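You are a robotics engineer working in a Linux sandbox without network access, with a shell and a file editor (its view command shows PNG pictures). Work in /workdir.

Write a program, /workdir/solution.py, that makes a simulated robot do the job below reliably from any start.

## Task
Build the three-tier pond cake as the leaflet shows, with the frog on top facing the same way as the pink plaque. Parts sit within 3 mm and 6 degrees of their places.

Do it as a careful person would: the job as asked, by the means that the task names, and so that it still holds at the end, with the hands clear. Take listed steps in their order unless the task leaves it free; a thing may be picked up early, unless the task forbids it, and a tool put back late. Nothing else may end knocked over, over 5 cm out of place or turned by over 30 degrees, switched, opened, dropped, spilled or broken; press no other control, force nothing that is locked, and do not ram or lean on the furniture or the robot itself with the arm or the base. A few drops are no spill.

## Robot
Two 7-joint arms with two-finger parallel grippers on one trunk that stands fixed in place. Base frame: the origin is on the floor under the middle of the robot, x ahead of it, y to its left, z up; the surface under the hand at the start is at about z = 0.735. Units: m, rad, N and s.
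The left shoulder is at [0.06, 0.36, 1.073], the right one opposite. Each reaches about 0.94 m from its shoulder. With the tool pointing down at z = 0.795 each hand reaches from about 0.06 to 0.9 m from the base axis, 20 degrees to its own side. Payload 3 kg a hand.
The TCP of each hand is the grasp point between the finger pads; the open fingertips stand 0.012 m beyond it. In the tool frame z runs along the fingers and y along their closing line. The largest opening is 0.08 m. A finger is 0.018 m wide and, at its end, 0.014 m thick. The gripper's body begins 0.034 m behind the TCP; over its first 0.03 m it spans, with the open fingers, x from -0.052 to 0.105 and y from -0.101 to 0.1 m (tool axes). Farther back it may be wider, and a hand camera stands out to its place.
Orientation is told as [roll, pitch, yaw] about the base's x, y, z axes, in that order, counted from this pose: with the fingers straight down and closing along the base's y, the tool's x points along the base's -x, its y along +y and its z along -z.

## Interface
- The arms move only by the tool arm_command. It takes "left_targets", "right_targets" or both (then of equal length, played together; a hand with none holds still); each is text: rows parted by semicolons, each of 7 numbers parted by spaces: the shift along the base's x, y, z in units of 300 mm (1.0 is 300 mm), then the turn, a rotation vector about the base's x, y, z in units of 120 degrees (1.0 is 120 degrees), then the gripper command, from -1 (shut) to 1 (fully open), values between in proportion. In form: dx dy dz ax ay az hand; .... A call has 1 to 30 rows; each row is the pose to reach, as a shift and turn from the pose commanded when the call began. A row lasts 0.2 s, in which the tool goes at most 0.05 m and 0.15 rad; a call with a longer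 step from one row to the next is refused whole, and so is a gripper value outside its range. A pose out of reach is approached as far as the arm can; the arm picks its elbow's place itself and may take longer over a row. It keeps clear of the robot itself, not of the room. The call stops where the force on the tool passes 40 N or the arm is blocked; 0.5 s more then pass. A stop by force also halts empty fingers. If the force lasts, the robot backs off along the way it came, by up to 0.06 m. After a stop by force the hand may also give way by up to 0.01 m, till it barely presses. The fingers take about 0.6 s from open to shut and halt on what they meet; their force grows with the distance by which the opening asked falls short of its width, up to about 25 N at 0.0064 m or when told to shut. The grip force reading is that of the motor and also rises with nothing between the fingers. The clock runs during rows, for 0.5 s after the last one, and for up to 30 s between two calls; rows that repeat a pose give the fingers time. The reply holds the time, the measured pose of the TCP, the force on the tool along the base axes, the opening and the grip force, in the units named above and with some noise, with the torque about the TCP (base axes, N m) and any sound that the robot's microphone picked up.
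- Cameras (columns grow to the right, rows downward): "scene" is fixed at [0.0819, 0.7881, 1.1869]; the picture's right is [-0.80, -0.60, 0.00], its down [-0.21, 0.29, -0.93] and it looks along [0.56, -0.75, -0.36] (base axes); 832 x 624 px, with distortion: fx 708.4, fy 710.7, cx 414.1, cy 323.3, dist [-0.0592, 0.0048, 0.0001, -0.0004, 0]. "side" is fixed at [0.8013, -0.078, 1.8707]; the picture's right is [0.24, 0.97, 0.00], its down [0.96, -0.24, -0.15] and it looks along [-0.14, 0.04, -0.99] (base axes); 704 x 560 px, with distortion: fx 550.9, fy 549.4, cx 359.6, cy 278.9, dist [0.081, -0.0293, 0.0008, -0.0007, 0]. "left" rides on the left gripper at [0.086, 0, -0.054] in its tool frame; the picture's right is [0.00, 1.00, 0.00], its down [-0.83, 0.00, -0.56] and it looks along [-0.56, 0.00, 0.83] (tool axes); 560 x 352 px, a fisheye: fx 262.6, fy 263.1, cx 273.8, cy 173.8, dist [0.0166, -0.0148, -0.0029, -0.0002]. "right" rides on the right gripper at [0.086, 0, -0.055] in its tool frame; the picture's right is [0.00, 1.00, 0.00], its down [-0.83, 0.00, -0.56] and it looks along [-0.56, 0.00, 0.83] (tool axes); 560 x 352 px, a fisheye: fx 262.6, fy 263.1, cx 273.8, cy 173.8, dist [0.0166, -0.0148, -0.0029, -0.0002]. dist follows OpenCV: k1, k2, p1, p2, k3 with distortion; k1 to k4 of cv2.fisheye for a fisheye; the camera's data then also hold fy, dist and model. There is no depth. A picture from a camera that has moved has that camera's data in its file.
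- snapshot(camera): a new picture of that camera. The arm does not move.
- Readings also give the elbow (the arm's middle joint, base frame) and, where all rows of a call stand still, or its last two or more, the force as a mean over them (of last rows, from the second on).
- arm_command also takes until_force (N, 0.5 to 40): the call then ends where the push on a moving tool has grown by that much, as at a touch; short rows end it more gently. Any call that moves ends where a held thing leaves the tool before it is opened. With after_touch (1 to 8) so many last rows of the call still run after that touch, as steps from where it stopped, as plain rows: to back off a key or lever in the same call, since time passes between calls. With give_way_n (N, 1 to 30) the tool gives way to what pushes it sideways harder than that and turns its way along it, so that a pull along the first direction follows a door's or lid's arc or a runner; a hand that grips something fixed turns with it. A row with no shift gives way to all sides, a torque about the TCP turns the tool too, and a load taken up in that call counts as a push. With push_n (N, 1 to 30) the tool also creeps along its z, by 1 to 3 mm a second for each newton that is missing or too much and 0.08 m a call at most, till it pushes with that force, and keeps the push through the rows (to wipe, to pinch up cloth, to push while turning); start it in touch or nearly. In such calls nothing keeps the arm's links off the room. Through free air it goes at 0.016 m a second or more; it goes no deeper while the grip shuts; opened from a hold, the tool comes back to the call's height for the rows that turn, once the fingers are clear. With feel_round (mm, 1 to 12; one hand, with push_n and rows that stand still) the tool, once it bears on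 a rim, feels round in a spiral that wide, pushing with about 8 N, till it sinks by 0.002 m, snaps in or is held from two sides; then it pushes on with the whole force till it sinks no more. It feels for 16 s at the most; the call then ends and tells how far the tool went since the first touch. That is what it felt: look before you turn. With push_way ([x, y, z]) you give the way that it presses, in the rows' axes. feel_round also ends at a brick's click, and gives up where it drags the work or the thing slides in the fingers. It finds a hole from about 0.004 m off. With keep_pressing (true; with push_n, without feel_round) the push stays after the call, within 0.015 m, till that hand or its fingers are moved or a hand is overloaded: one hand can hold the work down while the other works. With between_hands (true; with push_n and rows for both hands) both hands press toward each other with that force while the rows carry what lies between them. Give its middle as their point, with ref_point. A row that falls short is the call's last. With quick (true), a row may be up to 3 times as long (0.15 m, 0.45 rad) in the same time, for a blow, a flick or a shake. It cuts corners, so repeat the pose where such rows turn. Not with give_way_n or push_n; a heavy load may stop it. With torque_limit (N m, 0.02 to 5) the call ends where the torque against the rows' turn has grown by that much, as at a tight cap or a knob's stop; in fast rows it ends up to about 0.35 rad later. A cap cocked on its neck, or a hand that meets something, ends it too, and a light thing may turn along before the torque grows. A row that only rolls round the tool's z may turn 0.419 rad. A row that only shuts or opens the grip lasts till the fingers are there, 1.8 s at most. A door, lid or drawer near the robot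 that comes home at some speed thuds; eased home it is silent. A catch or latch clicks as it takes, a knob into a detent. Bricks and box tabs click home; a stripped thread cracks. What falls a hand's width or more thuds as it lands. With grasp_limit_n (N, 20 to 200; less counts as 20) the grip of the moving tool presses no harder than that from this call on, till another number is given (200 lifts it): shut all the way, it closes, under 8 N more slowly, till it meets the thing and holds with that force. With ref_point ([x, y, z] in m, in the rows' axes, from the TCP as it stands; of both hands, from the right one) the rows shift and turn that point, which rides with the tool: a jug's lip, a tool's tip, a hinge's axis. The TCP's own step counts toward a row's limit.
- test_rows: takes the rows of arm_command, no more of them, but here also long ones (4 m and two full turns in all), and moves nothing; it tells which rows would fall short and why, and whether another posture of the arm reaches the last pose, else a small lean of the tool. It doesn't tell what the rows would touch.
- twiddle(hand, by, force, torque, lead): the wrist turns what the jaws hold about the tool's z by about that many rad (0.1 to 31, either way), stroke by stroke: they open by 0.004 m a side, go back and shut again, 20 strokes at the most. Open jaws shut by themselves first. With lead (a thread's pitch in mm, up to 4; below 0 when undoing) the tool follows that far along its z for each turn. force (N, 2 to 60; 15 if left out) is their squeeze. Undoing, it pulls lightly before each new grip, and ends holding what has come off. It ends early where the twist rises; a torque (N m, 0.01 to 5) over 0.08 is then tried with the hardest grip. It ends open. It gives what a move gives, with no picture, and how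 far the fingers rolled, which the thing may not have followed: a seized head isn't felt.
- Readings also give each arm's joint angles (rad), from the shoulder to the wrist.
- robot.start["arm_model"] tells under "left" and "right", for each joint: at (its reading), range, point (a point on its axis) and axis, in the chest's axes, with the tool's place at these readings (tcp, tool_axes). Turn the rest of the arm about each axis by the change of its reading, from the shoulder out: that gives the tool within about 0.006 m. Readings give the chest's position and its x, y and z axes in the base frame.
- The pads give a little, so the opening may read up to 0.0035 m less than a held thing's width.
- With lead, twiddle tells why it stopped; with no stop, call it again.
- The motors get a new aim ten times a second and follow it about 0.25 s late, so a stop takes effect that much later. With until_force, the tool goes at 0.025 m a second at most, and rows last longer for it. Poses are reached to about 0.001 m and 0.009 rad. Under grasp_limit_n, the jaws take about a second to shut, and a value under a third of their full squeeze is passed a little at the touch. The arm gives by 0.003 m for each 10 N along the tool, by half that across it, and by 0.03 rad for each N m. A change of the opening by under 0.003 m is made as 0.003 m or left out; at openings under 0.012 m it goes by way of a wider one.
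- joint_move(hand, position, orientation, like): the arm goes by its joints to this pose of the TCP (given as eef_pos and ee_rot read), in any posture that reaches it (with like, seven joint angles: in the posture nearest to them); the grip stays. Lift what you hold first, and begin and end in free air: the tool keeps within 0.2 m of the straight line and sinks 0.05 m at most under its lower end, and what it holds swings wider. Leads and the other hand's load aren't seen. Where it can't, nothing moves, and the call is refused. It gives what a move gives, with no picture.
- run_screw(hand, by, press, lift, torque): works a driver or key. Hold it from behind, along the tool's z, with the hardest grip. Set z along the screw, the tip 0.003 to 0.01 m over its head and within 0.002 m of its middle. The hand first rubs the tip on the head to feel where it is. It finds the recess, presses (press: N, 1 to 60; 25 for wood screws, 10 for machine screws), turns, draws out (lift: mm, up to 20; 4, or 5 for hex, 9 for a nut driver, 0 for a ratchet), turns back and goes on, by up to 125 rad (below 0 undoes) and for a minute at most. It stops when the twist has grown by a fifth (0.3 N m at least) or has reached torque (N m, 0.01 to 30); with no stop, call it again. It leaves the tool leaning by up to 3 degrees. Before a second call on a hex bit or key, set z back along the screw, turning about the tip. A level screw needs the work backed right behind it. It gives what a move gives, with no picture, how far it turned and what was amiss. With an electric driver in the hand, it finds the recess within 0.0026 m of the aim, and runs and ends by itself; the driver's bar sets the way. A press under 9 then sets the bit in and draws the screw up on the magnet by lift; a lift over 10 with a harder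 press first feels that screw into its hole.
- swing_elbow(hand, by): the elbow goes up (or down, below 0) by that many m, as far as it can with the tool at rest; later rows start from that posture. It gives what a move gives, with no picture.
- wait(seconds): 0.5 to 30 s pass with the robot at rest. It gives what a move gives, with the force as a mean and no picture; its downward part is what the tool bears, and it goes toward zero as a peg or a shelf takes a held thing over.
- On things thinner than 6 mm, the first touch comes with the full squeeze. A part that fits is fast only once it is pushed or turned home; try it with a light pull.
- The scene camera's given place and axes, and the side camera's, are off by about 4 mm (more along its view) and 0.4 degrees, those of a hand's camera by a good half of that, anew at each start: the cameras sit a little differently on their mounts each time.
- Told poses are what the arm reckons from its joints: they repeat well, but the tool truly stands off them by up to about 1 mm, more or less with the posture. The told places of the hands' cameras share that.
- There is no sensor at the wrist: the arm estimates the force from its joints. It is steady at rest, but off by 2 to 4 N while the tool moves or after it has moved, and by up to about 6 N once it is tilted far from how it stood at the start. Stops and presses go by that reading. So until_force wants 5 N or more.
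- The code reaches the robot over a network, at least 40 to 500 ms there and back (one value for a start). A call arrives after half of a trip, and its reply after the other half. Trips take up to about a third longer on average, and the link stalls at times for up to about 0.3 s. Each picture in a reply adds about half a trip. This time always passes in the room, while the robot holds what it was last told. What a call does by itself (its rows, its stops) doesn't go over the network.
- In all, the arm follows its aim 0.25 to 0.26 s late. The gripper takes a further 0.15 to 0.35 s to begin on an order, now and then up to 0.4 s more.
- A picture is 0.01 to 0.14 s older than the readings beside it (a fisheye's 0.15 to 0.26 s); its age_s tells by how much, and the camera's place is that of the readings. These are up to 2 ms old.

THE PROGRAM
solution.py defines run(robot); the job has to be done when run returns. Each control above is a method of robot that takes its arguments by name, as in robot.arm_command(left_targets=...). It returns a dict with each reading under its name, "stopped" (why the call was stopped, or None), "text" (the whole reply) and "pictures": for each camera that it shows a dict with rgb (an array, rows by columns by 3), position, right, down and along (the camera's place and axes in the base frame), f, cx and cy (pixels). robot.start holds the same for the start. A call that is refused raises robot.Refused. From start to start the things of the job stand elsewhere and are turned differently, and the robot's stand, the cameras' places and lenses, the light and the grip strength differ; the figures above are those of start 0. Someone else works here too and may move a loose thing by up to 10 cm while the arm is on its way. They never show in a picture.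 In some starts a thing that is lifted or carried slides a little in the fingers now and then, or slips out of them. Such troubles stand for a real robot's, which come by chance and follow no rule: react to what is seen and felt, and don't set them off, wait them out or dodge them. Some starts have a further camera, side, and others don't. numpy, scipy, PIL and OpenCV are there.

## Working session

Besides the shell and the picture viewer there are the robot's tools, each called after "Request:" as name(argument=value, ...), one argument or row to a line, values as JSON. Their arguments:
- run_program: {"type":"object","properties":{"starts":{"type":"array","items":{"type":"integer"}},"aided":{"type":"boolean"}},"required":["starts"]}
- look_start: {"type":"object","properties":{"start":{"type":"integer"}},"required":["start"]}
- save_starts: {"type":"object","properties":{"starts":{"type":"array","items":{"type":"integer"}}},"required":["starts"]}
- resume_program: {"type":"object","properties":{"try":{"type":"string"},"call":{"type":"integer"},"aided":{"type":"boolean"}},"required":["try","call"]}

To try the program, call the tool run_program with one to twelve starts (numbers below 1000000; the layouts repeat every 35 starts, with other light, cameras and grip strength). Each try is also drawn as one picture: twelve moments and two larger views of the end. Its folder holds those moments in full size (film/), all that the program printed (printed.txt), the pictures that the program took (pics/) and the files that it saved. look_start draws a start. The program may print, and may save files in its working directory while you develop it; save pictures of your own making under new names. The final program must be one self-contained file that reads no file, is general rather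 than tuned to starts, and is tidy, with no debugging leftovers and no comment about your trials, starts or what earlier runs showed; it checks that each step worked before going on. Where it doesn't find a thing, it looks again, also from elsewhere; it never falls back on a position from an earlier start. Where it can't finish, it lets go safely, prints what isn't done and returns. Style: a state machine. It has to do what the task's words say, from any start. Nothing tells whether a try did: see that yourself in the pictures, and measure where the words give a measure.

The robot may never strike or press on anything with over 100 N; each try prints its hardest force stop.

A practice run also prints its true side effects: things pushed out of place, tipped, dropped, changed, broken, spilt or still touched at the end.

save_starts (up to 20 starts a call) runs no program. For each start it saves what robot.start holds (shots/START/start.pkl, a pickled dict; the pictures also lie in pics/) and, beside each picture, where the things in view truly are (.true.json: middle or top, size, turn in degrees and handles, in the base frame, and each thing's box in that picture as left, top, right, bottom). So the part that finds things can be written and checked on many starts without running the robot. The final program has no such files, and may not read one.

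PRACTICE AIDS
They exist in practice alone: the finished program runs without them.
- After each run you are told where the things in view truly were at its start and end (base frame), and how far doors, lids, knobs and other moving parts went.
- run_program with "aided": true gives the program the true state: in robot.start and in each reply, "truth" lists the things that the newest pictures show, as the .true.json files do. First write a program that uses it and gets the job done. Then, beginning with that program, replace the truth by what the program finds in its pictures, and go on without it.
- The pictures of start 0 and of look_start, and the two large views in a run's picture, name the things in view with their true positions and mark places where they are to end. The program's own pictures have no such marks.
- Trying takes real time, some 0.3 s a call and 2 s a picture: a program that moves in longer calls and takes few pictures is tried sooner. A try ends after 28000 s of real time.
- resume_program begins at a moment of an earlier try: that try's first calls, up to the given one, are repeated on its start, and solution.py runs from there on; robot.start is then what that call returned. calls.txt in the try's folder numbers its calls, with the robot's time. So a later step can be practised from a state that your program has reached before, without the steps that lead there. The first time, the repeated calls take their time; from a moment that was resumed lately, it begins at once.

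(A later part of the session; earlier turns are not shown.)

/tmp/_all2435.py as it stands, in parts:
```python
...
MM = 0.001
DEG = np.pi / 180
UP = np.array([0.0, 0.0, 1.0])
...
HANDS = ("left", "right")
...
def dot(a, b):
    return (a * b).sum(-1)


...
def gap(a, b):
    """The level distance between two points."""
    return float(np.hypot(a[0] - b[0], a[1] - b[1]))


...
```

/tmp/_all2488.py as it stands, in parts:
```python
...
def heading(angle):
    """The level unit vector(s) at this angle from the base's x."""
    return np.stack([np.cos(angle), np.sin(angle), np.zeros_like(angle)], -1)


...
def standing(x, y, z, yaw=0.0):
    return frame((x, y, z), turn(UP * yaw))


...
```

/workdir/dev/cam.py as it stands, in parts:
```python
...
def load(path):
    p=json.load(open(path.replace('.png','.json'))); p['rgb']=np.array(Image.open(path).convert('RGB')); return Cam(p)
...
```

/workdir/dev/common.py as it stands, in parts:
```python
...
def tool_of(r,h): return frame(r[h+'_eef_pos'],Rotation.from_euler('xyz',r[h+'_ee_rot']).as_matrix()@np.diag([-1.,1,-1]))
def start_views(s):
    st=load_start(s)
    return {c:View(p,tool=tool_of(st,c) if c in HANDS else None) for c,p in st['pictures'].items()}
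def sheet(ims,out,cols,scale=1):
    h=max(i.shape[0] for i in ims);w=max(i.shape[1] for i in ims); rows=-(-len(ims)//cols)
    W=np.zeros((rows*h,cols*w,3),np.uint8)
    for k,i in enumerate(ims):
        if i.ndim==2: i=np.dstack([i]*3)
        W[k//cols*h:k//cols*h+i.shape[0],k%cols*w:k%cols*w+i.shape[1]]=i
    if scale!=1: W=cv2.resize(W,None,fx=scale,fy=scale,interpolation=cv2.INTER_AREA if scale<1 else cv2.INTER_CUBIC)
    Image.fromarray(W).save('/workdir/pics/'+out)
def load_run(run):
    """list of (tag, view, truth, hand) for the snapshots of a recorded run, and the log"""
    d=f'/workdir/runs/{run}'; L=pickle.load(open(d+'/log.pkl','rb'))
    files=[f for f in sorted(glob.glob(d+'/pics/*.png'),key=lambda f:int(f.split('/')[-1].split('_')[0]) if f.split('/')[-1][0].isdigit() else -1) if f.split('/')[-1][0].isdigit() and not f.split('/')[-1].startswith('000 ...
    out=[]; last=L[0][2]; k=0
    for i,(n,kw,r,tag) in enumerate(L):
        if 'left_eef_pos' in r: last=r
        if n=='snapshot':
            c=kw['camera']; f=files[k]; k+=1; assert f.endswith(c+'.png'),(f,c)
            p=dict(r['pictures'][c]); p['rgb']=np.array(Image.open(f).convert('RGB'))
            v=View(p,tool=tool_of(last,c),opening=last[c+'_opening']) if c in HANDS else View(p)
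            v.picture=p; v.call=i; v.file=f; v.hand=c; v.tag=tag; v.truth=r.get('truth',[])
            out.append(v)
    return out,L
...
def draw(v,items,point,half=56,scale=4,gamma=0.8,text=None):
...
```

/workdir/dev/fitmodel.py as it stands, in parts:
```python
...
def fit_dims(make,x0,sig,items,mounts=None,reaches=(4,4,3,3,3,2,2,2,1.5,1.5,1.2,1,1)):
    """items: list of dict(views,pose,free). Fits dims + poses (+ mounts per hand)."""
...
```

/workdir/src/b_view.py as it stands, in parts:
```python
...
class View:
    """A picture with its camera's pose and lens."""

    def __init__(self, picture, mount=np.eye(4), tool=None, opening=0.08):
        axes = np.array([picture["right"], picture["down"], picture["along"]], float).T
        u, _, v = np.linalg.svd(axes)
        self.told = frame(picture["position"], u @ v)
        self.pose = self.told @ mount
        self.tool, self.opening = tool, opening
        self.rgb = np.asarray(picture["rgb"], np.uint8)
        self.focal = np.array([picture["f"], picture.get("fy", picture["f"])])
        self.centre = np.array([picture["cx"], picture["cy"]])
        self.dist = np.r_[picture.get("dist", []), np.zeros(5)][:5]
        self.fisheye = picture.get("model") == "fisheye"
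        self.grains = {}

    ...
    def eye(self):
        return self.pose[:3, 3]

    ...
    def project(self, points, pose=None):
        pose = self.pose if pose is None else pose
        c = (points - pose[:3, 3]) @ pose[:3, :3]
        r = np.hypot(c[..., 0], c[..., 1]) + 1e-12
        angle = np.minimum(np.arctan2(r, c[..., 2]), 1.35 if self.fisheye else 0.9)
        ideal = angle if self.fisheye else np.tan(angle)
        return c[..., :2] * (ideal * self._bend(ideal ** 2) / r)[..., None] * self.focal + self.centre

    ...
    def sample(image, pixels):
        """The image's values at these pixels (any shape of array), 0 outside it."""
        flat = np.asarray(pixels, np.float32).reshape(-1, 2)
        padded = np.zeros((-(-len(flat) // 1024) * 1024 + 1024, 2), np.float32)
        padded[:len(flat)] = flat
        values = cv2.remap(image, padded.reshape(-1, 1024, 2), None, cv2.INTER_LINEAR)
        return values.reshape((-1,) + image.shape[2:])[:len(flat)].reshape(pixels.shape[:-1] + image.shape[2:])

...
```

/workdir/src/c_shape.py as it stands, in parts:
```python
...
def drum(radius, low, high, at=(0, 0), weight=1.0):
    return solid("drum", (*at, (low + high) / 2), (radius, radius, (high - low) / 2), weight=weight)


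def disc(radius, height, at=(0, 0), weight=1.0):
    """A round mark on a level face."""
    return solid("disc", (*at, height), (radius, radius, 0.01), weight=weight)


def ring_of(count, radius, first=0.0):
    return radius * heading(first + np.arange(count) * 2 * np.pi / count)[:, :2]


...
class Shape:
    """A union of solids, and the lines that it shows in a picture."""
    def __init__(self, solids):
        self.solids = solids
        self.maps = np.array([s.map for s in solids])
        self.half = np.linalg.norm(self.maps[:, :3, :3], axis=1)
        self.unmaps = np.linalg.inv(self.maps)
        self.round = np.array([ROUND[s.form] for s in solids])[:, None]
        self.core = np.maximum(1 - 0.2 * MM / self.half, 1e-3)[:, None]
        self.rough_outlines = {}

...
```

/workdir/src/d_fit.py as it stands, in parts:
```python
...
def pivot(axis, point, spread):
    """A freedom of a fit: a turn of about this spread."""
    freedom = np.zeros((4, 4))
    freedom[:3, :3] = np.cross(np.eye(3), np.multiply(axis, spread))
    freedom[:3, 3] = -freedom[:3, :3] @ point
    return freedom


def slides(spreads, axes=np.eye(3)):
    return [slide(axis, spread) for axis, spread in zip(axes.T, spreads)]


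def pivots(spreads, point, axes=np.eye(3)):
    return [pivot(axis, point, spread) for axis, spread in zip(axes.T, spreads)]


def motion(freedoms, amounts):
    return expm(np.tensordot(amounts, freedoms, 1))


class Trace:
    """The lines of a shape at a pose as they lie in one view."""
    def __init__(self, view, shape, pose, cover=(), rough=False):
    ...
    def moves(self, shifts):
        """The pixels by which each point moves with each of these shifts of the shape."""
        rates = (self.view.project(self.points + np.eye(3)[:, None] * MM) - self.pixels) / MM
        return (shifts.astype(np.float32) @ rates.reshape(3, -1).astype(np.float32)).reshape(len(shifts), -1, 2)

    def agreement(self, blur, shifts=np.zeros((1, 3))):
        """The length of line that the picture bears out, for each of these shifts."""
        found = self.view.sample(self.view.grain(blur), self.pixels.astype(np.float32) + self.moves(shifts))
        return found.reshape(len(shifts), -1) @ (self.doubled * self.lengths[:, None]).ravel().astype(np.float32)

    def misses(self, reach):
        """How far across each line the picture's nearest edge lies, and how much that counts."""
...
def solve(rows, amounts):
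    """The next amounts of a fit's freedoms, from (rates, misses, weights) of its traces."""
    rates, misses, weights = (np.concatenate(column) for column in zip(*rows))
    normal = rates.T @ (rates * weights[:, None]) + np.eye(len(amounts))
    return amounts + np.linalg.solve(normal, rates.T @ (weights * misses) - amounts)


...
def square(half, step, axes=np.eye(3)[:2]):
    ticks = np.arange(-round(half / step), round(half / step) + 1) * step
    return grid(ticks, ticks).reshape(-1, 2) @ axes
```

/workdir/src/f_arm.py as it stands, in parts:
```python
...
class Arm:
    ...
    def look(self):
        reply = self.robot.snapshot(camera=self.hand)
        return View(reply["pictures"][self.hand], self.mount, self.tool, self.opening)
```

View /workdir/pics/o.png

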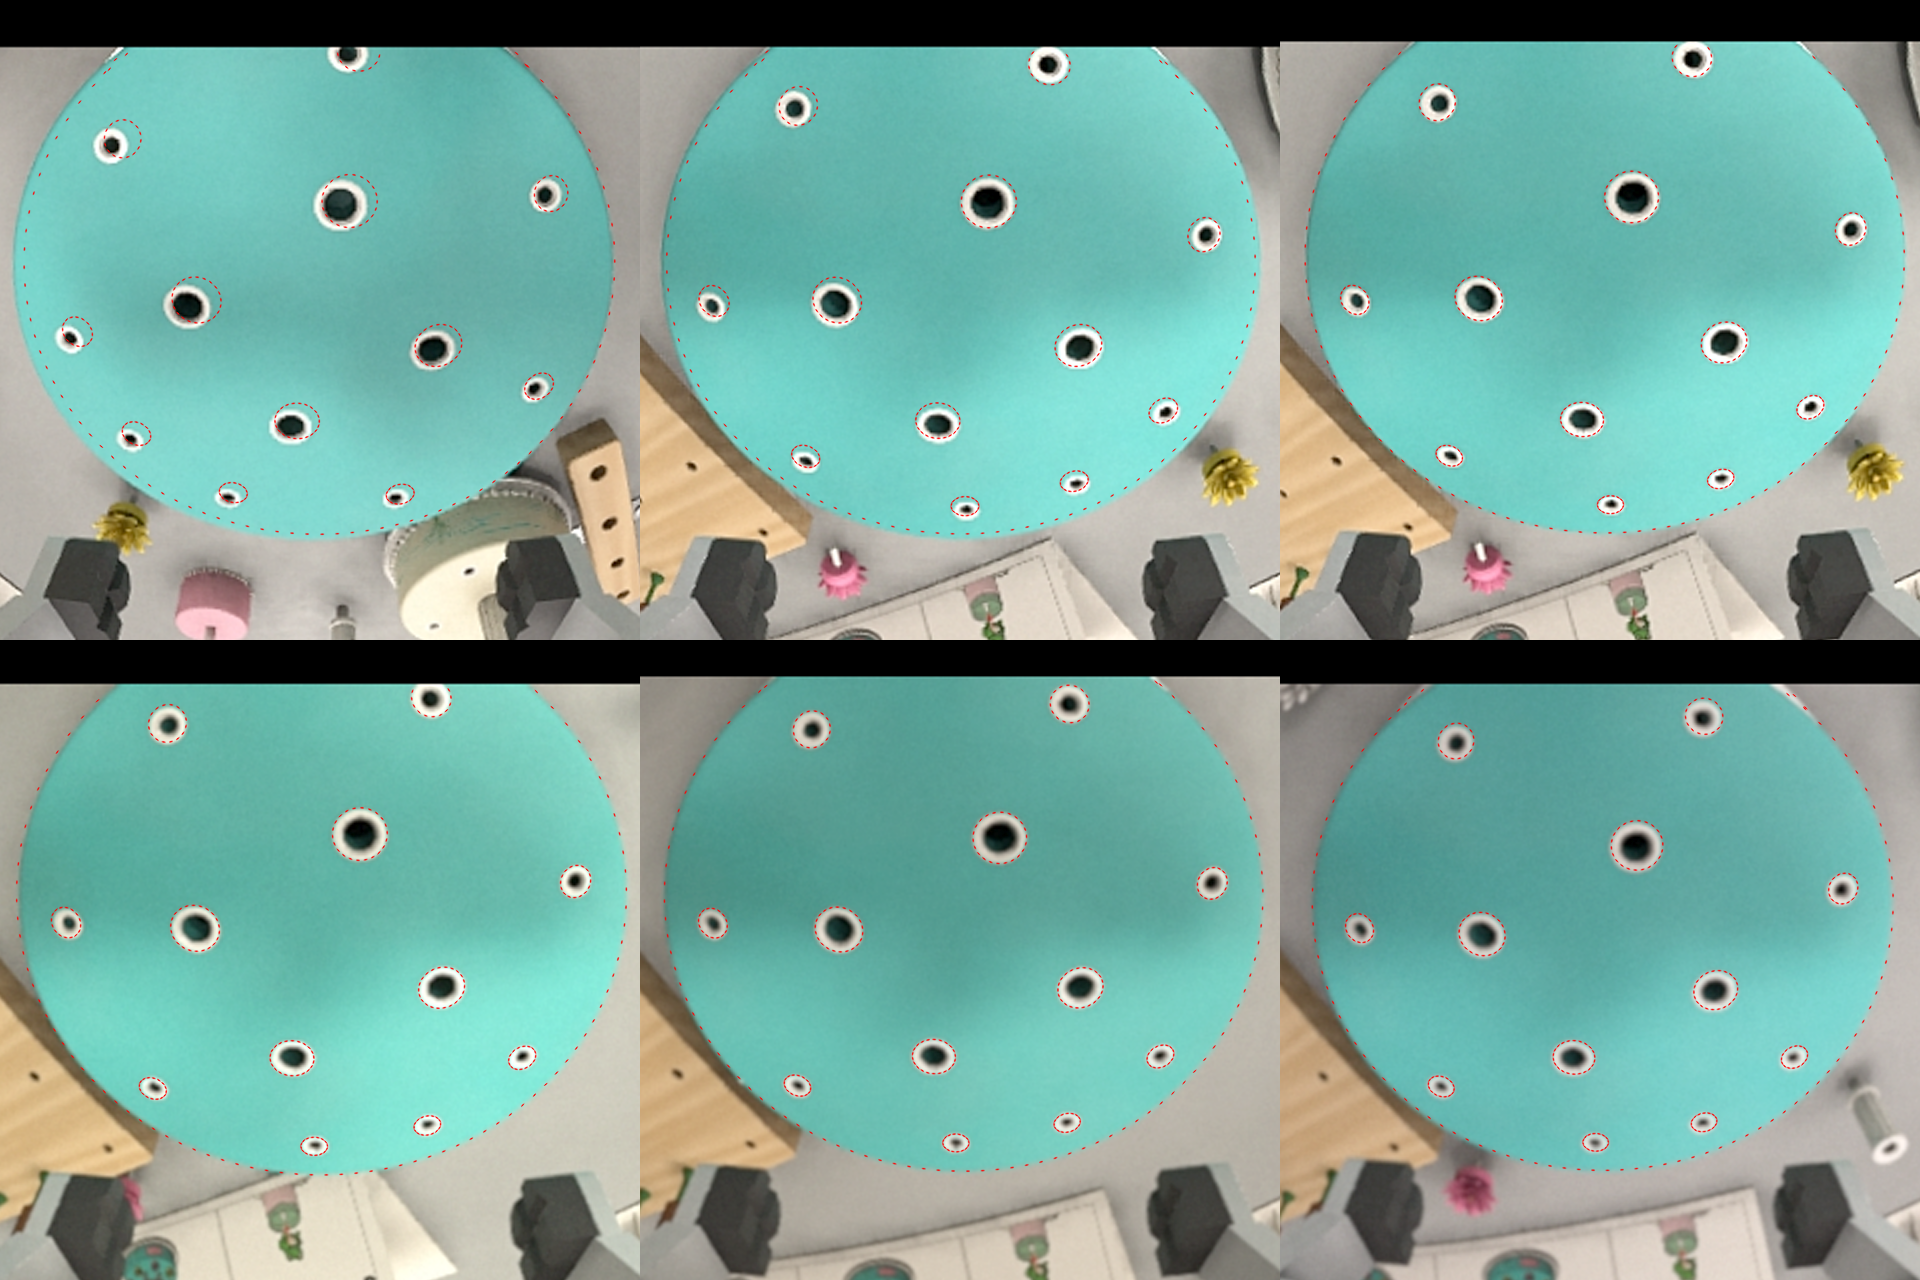

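```bash
cd /workdir; python - <<'EOF'
p='/workdir/src/c_shape.py'; s=open(p).read()
s=s.replace('''        self.core = np.maximum(1 - 0.2 * MM / self.half, 1e-3)[:, None]
''','''        self.core = np.array([1 - 0.2 * MM / half if s.form != "disc" else np.full(3, 1e-3)
                              for s, half in zip(solids, self.half)])[:, None]
''')
open(p,'w').write(s)
p='/workdir/src/d_fit.py'; s=open(p).read()
s+='''

def calibrate(views, shape, pose):
    """Finds how each hand's camera sits on its mount, with the pose of a shape that both cameras see."""
    loose = slides([0.005] * 2) + [pivot(UP, pose[:3, 3], 2 * DEG)]
    play = slides([0.002, 0.002, 0.003]) + pivots([0.3 * DEG] * 3, np.zeros(3))
    amounts, nearby = np.zeros(15), square(0.01, 0.001)
    for reach in (None, None, 2, 1.5, 1.2, 1, 0):
        mounts = {hand: motion(play, amounts[first:first + 6]) for hand, first in zip(HANDS, (3, 9))}
        found, rows = motion(loose, amounts[:3]) @ pose, []
        for view in views:
            view.pose = view.told @ mounts[view.hand]
            trace = Trace(view, shape, found)
            rates = np.zeros((len(trace.points), 15))
            columns = np.r_[0:3, np.arange(6) + 3 + 6 * HANDS.index(view.hand)]
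            rates[:, columns] = trace.rates(loose + [-view.pose @ f @ np.linalg.inv(view.pose) for f in play])
            if reach:
                rows.append((rates, *trace.misses(reach)))
            else:
                best = trace.agreement(1.2, nearby).argmax()
                rows.append((rates, dot(trace.moves(nearby[[best]])[0], trace.normals), trace.lengths / 30))
        amounts = solve(rows, amounts)
    return found, mounts
'''
open(p,'w').write(s)
p='/workdir/src/b_view.py'; s=open(p).read()
s=s.replace('''    def __init__(self, picture, mount=np.eye(4), tool=None, opening=0.08):''','''    def __init__(self, picture, hand, tool, opening, mount=np.eye(4)):''')
s=s.replace('''        self.tool, self.opening = tool, opening''','''        self.hand, self.tool, self.opening = hand, tool, opening''')
open(p,'w').write(s)
p='/workdir/src/f_arm.py'; s=open(p).read()
s=s.replace('View(reply["pictures"][self.hand], self.mount, self.tool, self.opening)','View(reply["pictures"][self.hand], self.hand, self.tool, self.opening, self.mount)')
open(p,'w').write(s)
p='/workdir/dev/common.py'; s=open(p).read()
s=s.replace("View(p,tool=tool_of(st,c) if c in HANDS else None)","View(p,c,tool_of(st,c) if c in HANDS else None,0.08)")
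s=s.replace("View(p,tool=tool_of(last,c),opening=last[c+'_opening']) if c in HANDS else View(p)","View(p,c,tool_of(last,c),last[c+'_opening']) if c in HANDS else View(p,c,None,0)")
open(p,'w').write(s)
EOF
cd dev; cat > m_parts.py <<'EOF'
from fitmodel import *
np.set_printoptions(precision=1,suppress=True,linewidth=200)
def cake(p=(126,7,108,70.5,5.3,71,2.9,71)):
    rb,hb,r,h,hi,zi,ho,zo=p
    S=[drum(rb,0,hb,weight=0.3),drum(r,hb,h,weight=0.3)]
    for at in ring_of(4,42.5,np.pi/4): S+=[disc(8.1,71.7,at),disc(hi,zi,at,0.5)]
    for a in (0,50,-50,100,-100,148,-148,180):
        at=88*heading(np.array(a*DEG))[:2]; S+=[disc(5.6,71.7,at),disc(ho,zo,at,0.5)]
    return Shape(S)
RUNS={}
def get(s):
    if s not in RUNS:
        V,L=load_run(f'011_start{s}')
        t=[t for t in L[0][2]['truth'] if 'large' in t['name']][0]
        pose=standing(*t['centre'][:2],0.735,(t['yaw']-90)*DEG)
        f=f'/tmp/mounts{s}.pkl'
        if not os.path.exists(f):
            pickle.dump(calibrate([v for v in V if v.tag[0] in('calib','survey') and gap(v.eye,pose[:3,3])<0.3],cake(),pose),open(f,'wb'))
        fit,M=pickle.load(open(f,'rb'))
        for v in V: v.pose=v.told@M[v.hand]
        RUNS[s]=(V,L,fit,pose,M)
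    return RUNS[s]
STARTS=(2,26,9,12,14,33)
def items_of(name,top,n=99,near=0.22):
    out=[]
    for s in STARTS:
        V=get(s)[0]
        for v in V:
            if v.tag[0]=='close' and name in v.tag[1]:
                t=[t for t in v.truth if name in t['name'] and gap(t['centre'],v.tag[2])<0.002]
                if not t or abs(t[0]['foot_top_z'][1]-0.735-top*MM)>0.002 or t[0]['tilt']>5: continue
                t=t[0]; pose=standing(*t['centre'][:2],0.735,(t['yaw']-90)*DEG)
                vs=[v]+[w for w in V if w is not v and w.tag[0]=='close' and np.linalg.norm(w.eye-t['centre'])<near and any(gap(u['centre'],t['centre'])<0.002 for u in w.truth) and w.sample(w.valid,w.project(np.array(t['centre'])))>0.9][:2]
                out.append(dict(views=vs,pose=pose,free=slides([0.6*MM,0.6*MM,0.2*MM])+[pivot(UP,pose[:3,3],0.4*DEG)]))
    return out[:n]
if __name__=='__main__':
    items=[]
    for s in STARTS:
        V,L,fit,pose,M=get(s)
        print(s,(fit-pose)[:3,3]*1000,{h:np.r_[M[h][:3,3]*1000,Rotation.from_matrix(M[h][:3,:3]).as_rotvec()/DEG*10] for h in M})
        items.append(dict(views=[v for v in V if v.tag[0] in('calib','survey') and gap(v.eye,pose[:3,3])<0.35],pose=fit,free=slides([0.1*MM]*2)))
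    x,S=fit_dims(cake,(126,7,108,70.5,5.3,71.3,2.9,71.3),0.7,items,reaches=(2,2,1.5,1,1)); print(x)
    ims=[draw(v,[(S,items[k]['fit'])],items[k]['pose'][:3,3]+[0,0,0.05],130,2) for k in (0,1,2) for v in items[k]['views'][:2]]
    sheet(ims,'o.png',3)
EOF
time python m_parts.py
```

```text
2 [0.1 1.2 0. ] {'left': array([ 1.6, -0.9,  0.9,  1.5, -1. ,  4.2]), 'right': array([-1.4,  1. ,  0.9, -2.4,  1.6,  3. ])}
26 [-1.   1.2  0. ] {'left': array([-1.7,  0.2,  4. ,  1.1,  0.3,  3.1]), 'right': array([ 0.2, -3.2, -2.5, -2.9,  1.2,  1.3])}
9 [-0.3  1.3  0. ] {'left': array([ 1.2, -0.6,  1.7,  2.1, -4.5,  0.7]), 'right': array([-0.1,  0.4,  4.9, -1.4, -1.7,  0.9])}
12 [0.8 0.2 0. ] {'left': array([ 1.4,  0.7, -4.3,  3.4,  0.9, -0.9]), 'right': array([ 1.6, -3.7,  0.7,  2.2,  3.6,  2. ])}
14 [1.  0.4 0. ] {'left': array([ 0.6,  1. ,  1.8, -2.8, -1.3, -2.1]), 'right': array([ 0.3, -1.1,  0.9,  0.7,  1. ,  1.2])}
33 [-0.5  0.5  0. ] {'left': array([ 1.4,  0.2,  1.3,  0.4, -3.7,  1.4]), 'right': array([-1.2, -1. , -2.6,  0.2, -0.3,  3. ])}
[126.1   9.9 108.9  69.6   4.8  70.6   2.4  70.8]
real	0m12.481s
user	0m17.999s
sys	0m0.921s
```

View /workdir/pics/o.png

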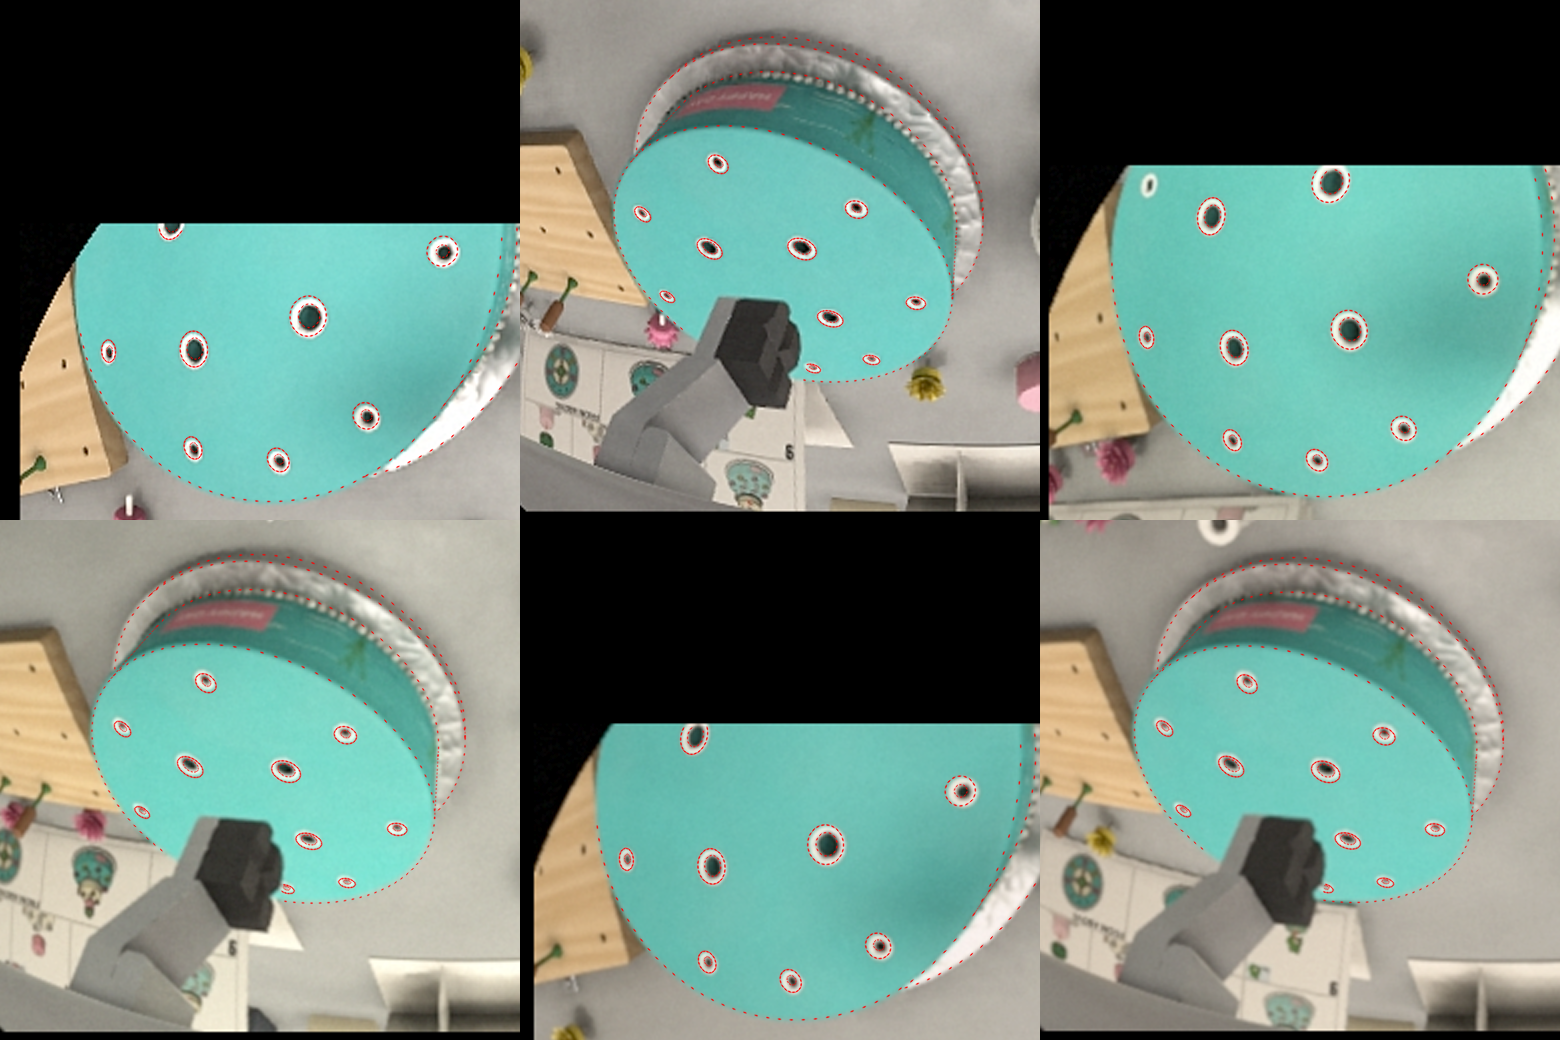

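```bash
cd /workdir; ls; ls src dev runs; cat src/a_base.py src/b_view.py
```

```text
__pycache__
dev
pics
runs
shots
solution.py
src
start0
dev:
build.sh
cam.py
collect1.py
common.py
exp_elbow.py
exp_model.py
explore_base.py
fitmodel.py
holes0.py
joints.py
lay.py
m_cake.py
m_frog.py
m_parts.py
mont.py
prof.py
recorder.py
room0.py
t1.py

runs:
003_start0
004_start0
005_start0
006_start0
007_start2
008_start2
009_start2
009_start26
010_start0
011_start12
011_start14
011_start2
011_start26
011_start33
011_start9
012_start0
013_start0

src:
a_base.py
b_view.py
c_shape.py
d_fit.py
f_arm.py
"""Builds the three-tier pond cake of the leaflet with two arms and their hand cameras."""
import itertools
from collections import namedtuple
from dataclasses import dataclass, field
from functools import cached_property

import cv2
import numpy as np
from scipy import ndimage
from scipy.linalg import expm
from scipy.spatial.transform import Rotation

MM = 0.001
DEG = np.pi / 180
UP = np.array([0.0, 0.0, 1.0])
TABLE_Z = 0.735
HANDS = ("left", "right")


class Trouble(Exception):
    """A step did not work out."""


# ---------------------------------------------------------------- geometry

def unit(v):
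    return v / (np.linalg.norm(v, axis=-1, keepdims=True) + 1e-12)


def dot(a, b):
    return (a * b).sum(-1)


def turn(vector):
    return Rotation.from_rotvec(vector).as_matrix()


def euler(order, *angles):
    """Rotations about the turning axes, in this order, for arrays of angles."""
    angles = np.stack(np.broadcast_arrays(*angles), -1)
    return Rotation.from_euler(order, angles.reshape(-1, len(order))).as_matrix().reshape(angles.shape[:-1] + (3, 3))


def heading(angle):
    """The level unit vector(s) at this angle from the base's x."""
    return np.stack([np.cos(angle), np.sin(angle), np.zeros_like(angle)], -1)


def wrap(angle):
    return (angle + np.pi) % (2 * np.pi) - np.pi


def frame(position=(0, 0, 0), rotation=np.eye(3)):
    """A pose, or an array of them, as 4 x 4 matrices."""
    f = np.zeros(np.broadcast_shapes(np.shape(position)[:-1], rotation.shape[:-2]) + (4, 4))
    f[..., :3, :3], f[..., :3, 3], f[..., 3, 3] = rotation, position, 1
    return f


def standing(x, y, z, yaw=0.0):
    return frame((x, y, z), turn(UP * yaw))


def apply(f, points):
    """The points (n x 3) of a frame, or of each of an array of frames, in the frame's parent."""
    return points @ np.swapaxes(f[..., :3, :3], -1, -2) + f[..., None, :3, 3]


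def shifted(f, shift):
    return frame(f[..., :3, 3] + shift, f[..., :3, :3])


def at_height(f, z):
    return shifted(f, UP * (z - f[2, 3]))


def yaw_of(f):
    return np.arctan2(f[1, 0], f[0, 0])


def gap(a, b):
    """The level distance between two points."""
    return float(np.hypot(a[0] - b[0], a[1] - b[1]))


def grid(*axes):
    return np.stack(np.meshgrid(*axes, indexing="ij"), -1)


def tool_axes(yaw, tilt, roll=0.0):
    """The tool's axes. At yaw 0 the camera is on the robot's side; a positive tilt lowers it."""
    return euler("ZYX", yaw, np.negative(tilt), roll) @ np.diag([-1.0, 1.0, -1.0])


# ---------------------------------------------------------------- pictures

# Hue from, hue to (degrees), least and greatest saturation.
COLOURS = {
    "teal": (155, 200, 0.22, 1.0),
    "wood": (22, 44, 0.27, 0.68),
    "cream": (36, 66, 0.11, 0.42),
    "yellow": (42, 64, 0.60, 1.0),
    "pink": (315, 358, 0.22, 1.0),
    "green": (80, 145, 0.35, 1.0),
    "brown": (5, 27, 0.45, 1.0),
}


class View:
    """A picture with its camera's pose and lens."""

    def __init__(self, picture, hand, tool, opening, mount=np.eye(4)):
        axes = np.array([picture["right"], picture["down"], picture["along"]], float).T
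        u, _, v = np.linalg.svd(axes)
        self.told = frame(picture["position"], u @ v)
        self.pose = self.told @ mount
        self.hand, self.tool, self.opening = hand, tool, opening
        self.rgb = np.asarray(picture["rgb"], np.uint8)
        self.focal = np.array([picture["f"], picture.get("fy", picture["f"])])
        self.centre = np.array([picture["cx"], picture["cy"]])
        self.dist = np.r_[picture.get("dist", []), np.zeros(5)][:5]
        self.fisheye = picture.get("model") == "fisheye"
        self.grains = {}

    @property
    def eye(self):
        return self.pose[:3, 3]

    def _bend(self, t):
        k = self.dist
        if self.fisheye:
            return 1 + t * (k[0] + t * (k[1] + t * (k[2] + t * k[3])))
        return 1 + t * (k[0] + t * (k[1] + t * k[4]))

    def project(self, points, pose=None):
        pose = self.pose if pose is None else pose
        c = (points - pose[:3, 3]) @ pose[:3, :3]
        r = np.hypot(c[..., 0], c[..., 1]) + 1e-12
        angle = np.minimum(np.arctan2(r, c[..., 2]), 1.35 if self.fisheye else 0.9)
        ideal = angle if self.fisheye else np.tan(angle)
        return c[..., :2] * (ideal * self._bend(ideal ** 2) / r)[..., None] * self.focal + self.centre

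    def ray(self, pixels):
        n = (np.asarray(pixels, float) - self.centre) / self.focal
        bent = ideal = np.linalg.norm(n, axis=-1, keepdims=True) + 1e-12
        for _ in range(10):
            ideal = bent / self._bend(np.minimum(ideal, 1.35) ** 2)
        angle = ideal if self.fisheye else np.arctan(ideal)
        return np.concatenate([n / bent * np.sin(angle), np.cos(angle)], -1) @ self.pose[:3, :3].T

    def on_level(self, pixels, z):
        ray = self.ray(pixels)
        return self.eye + ray * ((z - self.eye[2]) / ray[..., 2:])

    @staticmethod
    def sample(image, pixels):
        """The image's values at these pixels (any shape of array), 0 outside it."""
        flat = np.asarray(pixels, np.float32).reshape(-1, 2)
        padded = np.zeros((-(-len(flat) // 1024) * 1024 + 1024, 2), np.float32)
        padded[:len(flat)] = flat
        values = cv2.remap(image, padded.reshape(-1, 1024, 2), None, cv2.INTER_LINEAR)
        return values.reshape((-1,) + image.shape[2:])[:len(flat)].reshape(pixels.shape[:-1] + image.shape[2:])

    @cached_property
    def valid(self):
        """1 where the picture shows the room and not the lens's rim or the own hand."""
        height, width = self.rgb.shape[:2]
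        mask = np.zeros((height, width), np.uint8)
        mask[2:-2, 2:-2] = 1
        if self.fisheye:
            off = (grid(np.arange(width), np.arange(height)) - self.centre) / self.focal
            mask[np.linalg.norm(off, axis=-1).T > 1.04] = 0
        if self.tool is not None:
            for corners in hand_outline(self.opening):
                hull = cv2.convexHull(np.round(self.project(apply(self.tool, corners))).astype(np.int32))
                cv2.fillConvexPoly(mask, hull, 0)
        return mask.astype(np.float32)

    @cached_property
    def tensor(self):
        """The structure tensor of the picture, in units of what counts as a faint edge."""
        image = cv2.GaussianBlur(np.sqrt(self.rgb.astype(np.float32) + 16), (0, 0), 0.6)
        gx, gy = cv2.Scharr(image, -1, 1, 0) / 32, cv2.Scharr(image, -1, 0, 1) / 32
        tensor = np.dstack([dot(gx, gx) - dot(gy, gy), 2 * dot(gx, gy), dot(gx, gx) + dot(gy, gy)])
        lit = (self.valid > 0) & (self.rgb.min(2) < 250)
        return tensor * self.valid[..., None] / (4 * np.percentile(tensor[..., 2][lit], 40) + 0.012)

    @cached_property
    def edges(self):
        """Each pixel's edge as a vector at twice the angle of its normal."""
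        return np.ascontiguousarray(self.tensor[..., :2])

    def grain(self, blur):
        """The same with all clear edges equally strong, and blurred."""
        if blur not in self.grains:
            self.grains[blur] = cv2.GaussianBlur(self.edges / (self.tensor[..., 2:] + 1), (0, 0), blur)
        return self.grains[blur]

    @cached_property
    def balanced(self):
        """The picture, from 0 to 1, with its commonest pale tint taken for grey."""
        image = cv2.GaussianBlur(self.rgb.astype(np.float32) / 255, (0, 0), 0.7)
        lit = (image.min(2) > 0.15) & (image.max(2) < 0.96) & (self.valid > 0)
        tints = np.log(image[lit][:, ::2] / image[lit][:, 1:2])
        counts, reds, blues = np.histogram2d(*tints.T, 40, [[-0.2, 0.3], [-0.3, 0.2]])
        red, blue = np.unravel_index(ndimage.gaussian_filter(counts, 1.5).argmax(), counts.shape)
        return image / np.exp([reds[red:red + 2].mean(), 0, blues[blue:blue + 2].mean()]).astype(np.float32)

    @cached_property
    def hsv(self):
        return cv2.cvtColor(self.balanced, cv2.COLOR_RGB2HSV)

    def colour(self, name):
        hue, saturation, value = cv2.split(self.hsv)
        first, last, least, most = COLOURS[name]
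        found = (hue >= first) & (hue <= last) & (saturation >= least) & (saturation <= most) & (value > 0.06)
        return found * self.valid


def hand_outline(opening):
    """Point sets, in the tool's frame, whose hulls cover the hand in its own camera's picture."""
    half = opening / 2 / MM
    sets = [grid([-22, 23], [y, y + 26], [-34, -50]) for y in range(-104, 104, 26)]
    for side in (1, -1):
        y = side * half
        pad = grid([-10, 11], [y - side, y + side * 16], [13.5, -6]).reshape(-1, 3)
        root = grid([-13, 13], [y + side * 10, y + side * 28], [-20, -40]).reshape(-1, 3)
        sets += [pad, np.r_[grid([-10, 11], [y + side * 8, y + side * 17], [-4]).reshape(-1, 3), root]]
    return [s.reshape(-1, 3) * MM for s in sets]


def overhead(views, image_of, points):
    """The mean of an image of each view at these points, and how many views show them."""
    total = count = 0
    for view in views:
        pixels = view.project(points)
        total = total + view.sample(image_of(view), pixels)
        count = count + view.sample(view.valid, pixels)
    return total / np.maximum(count, 0.5), count
```

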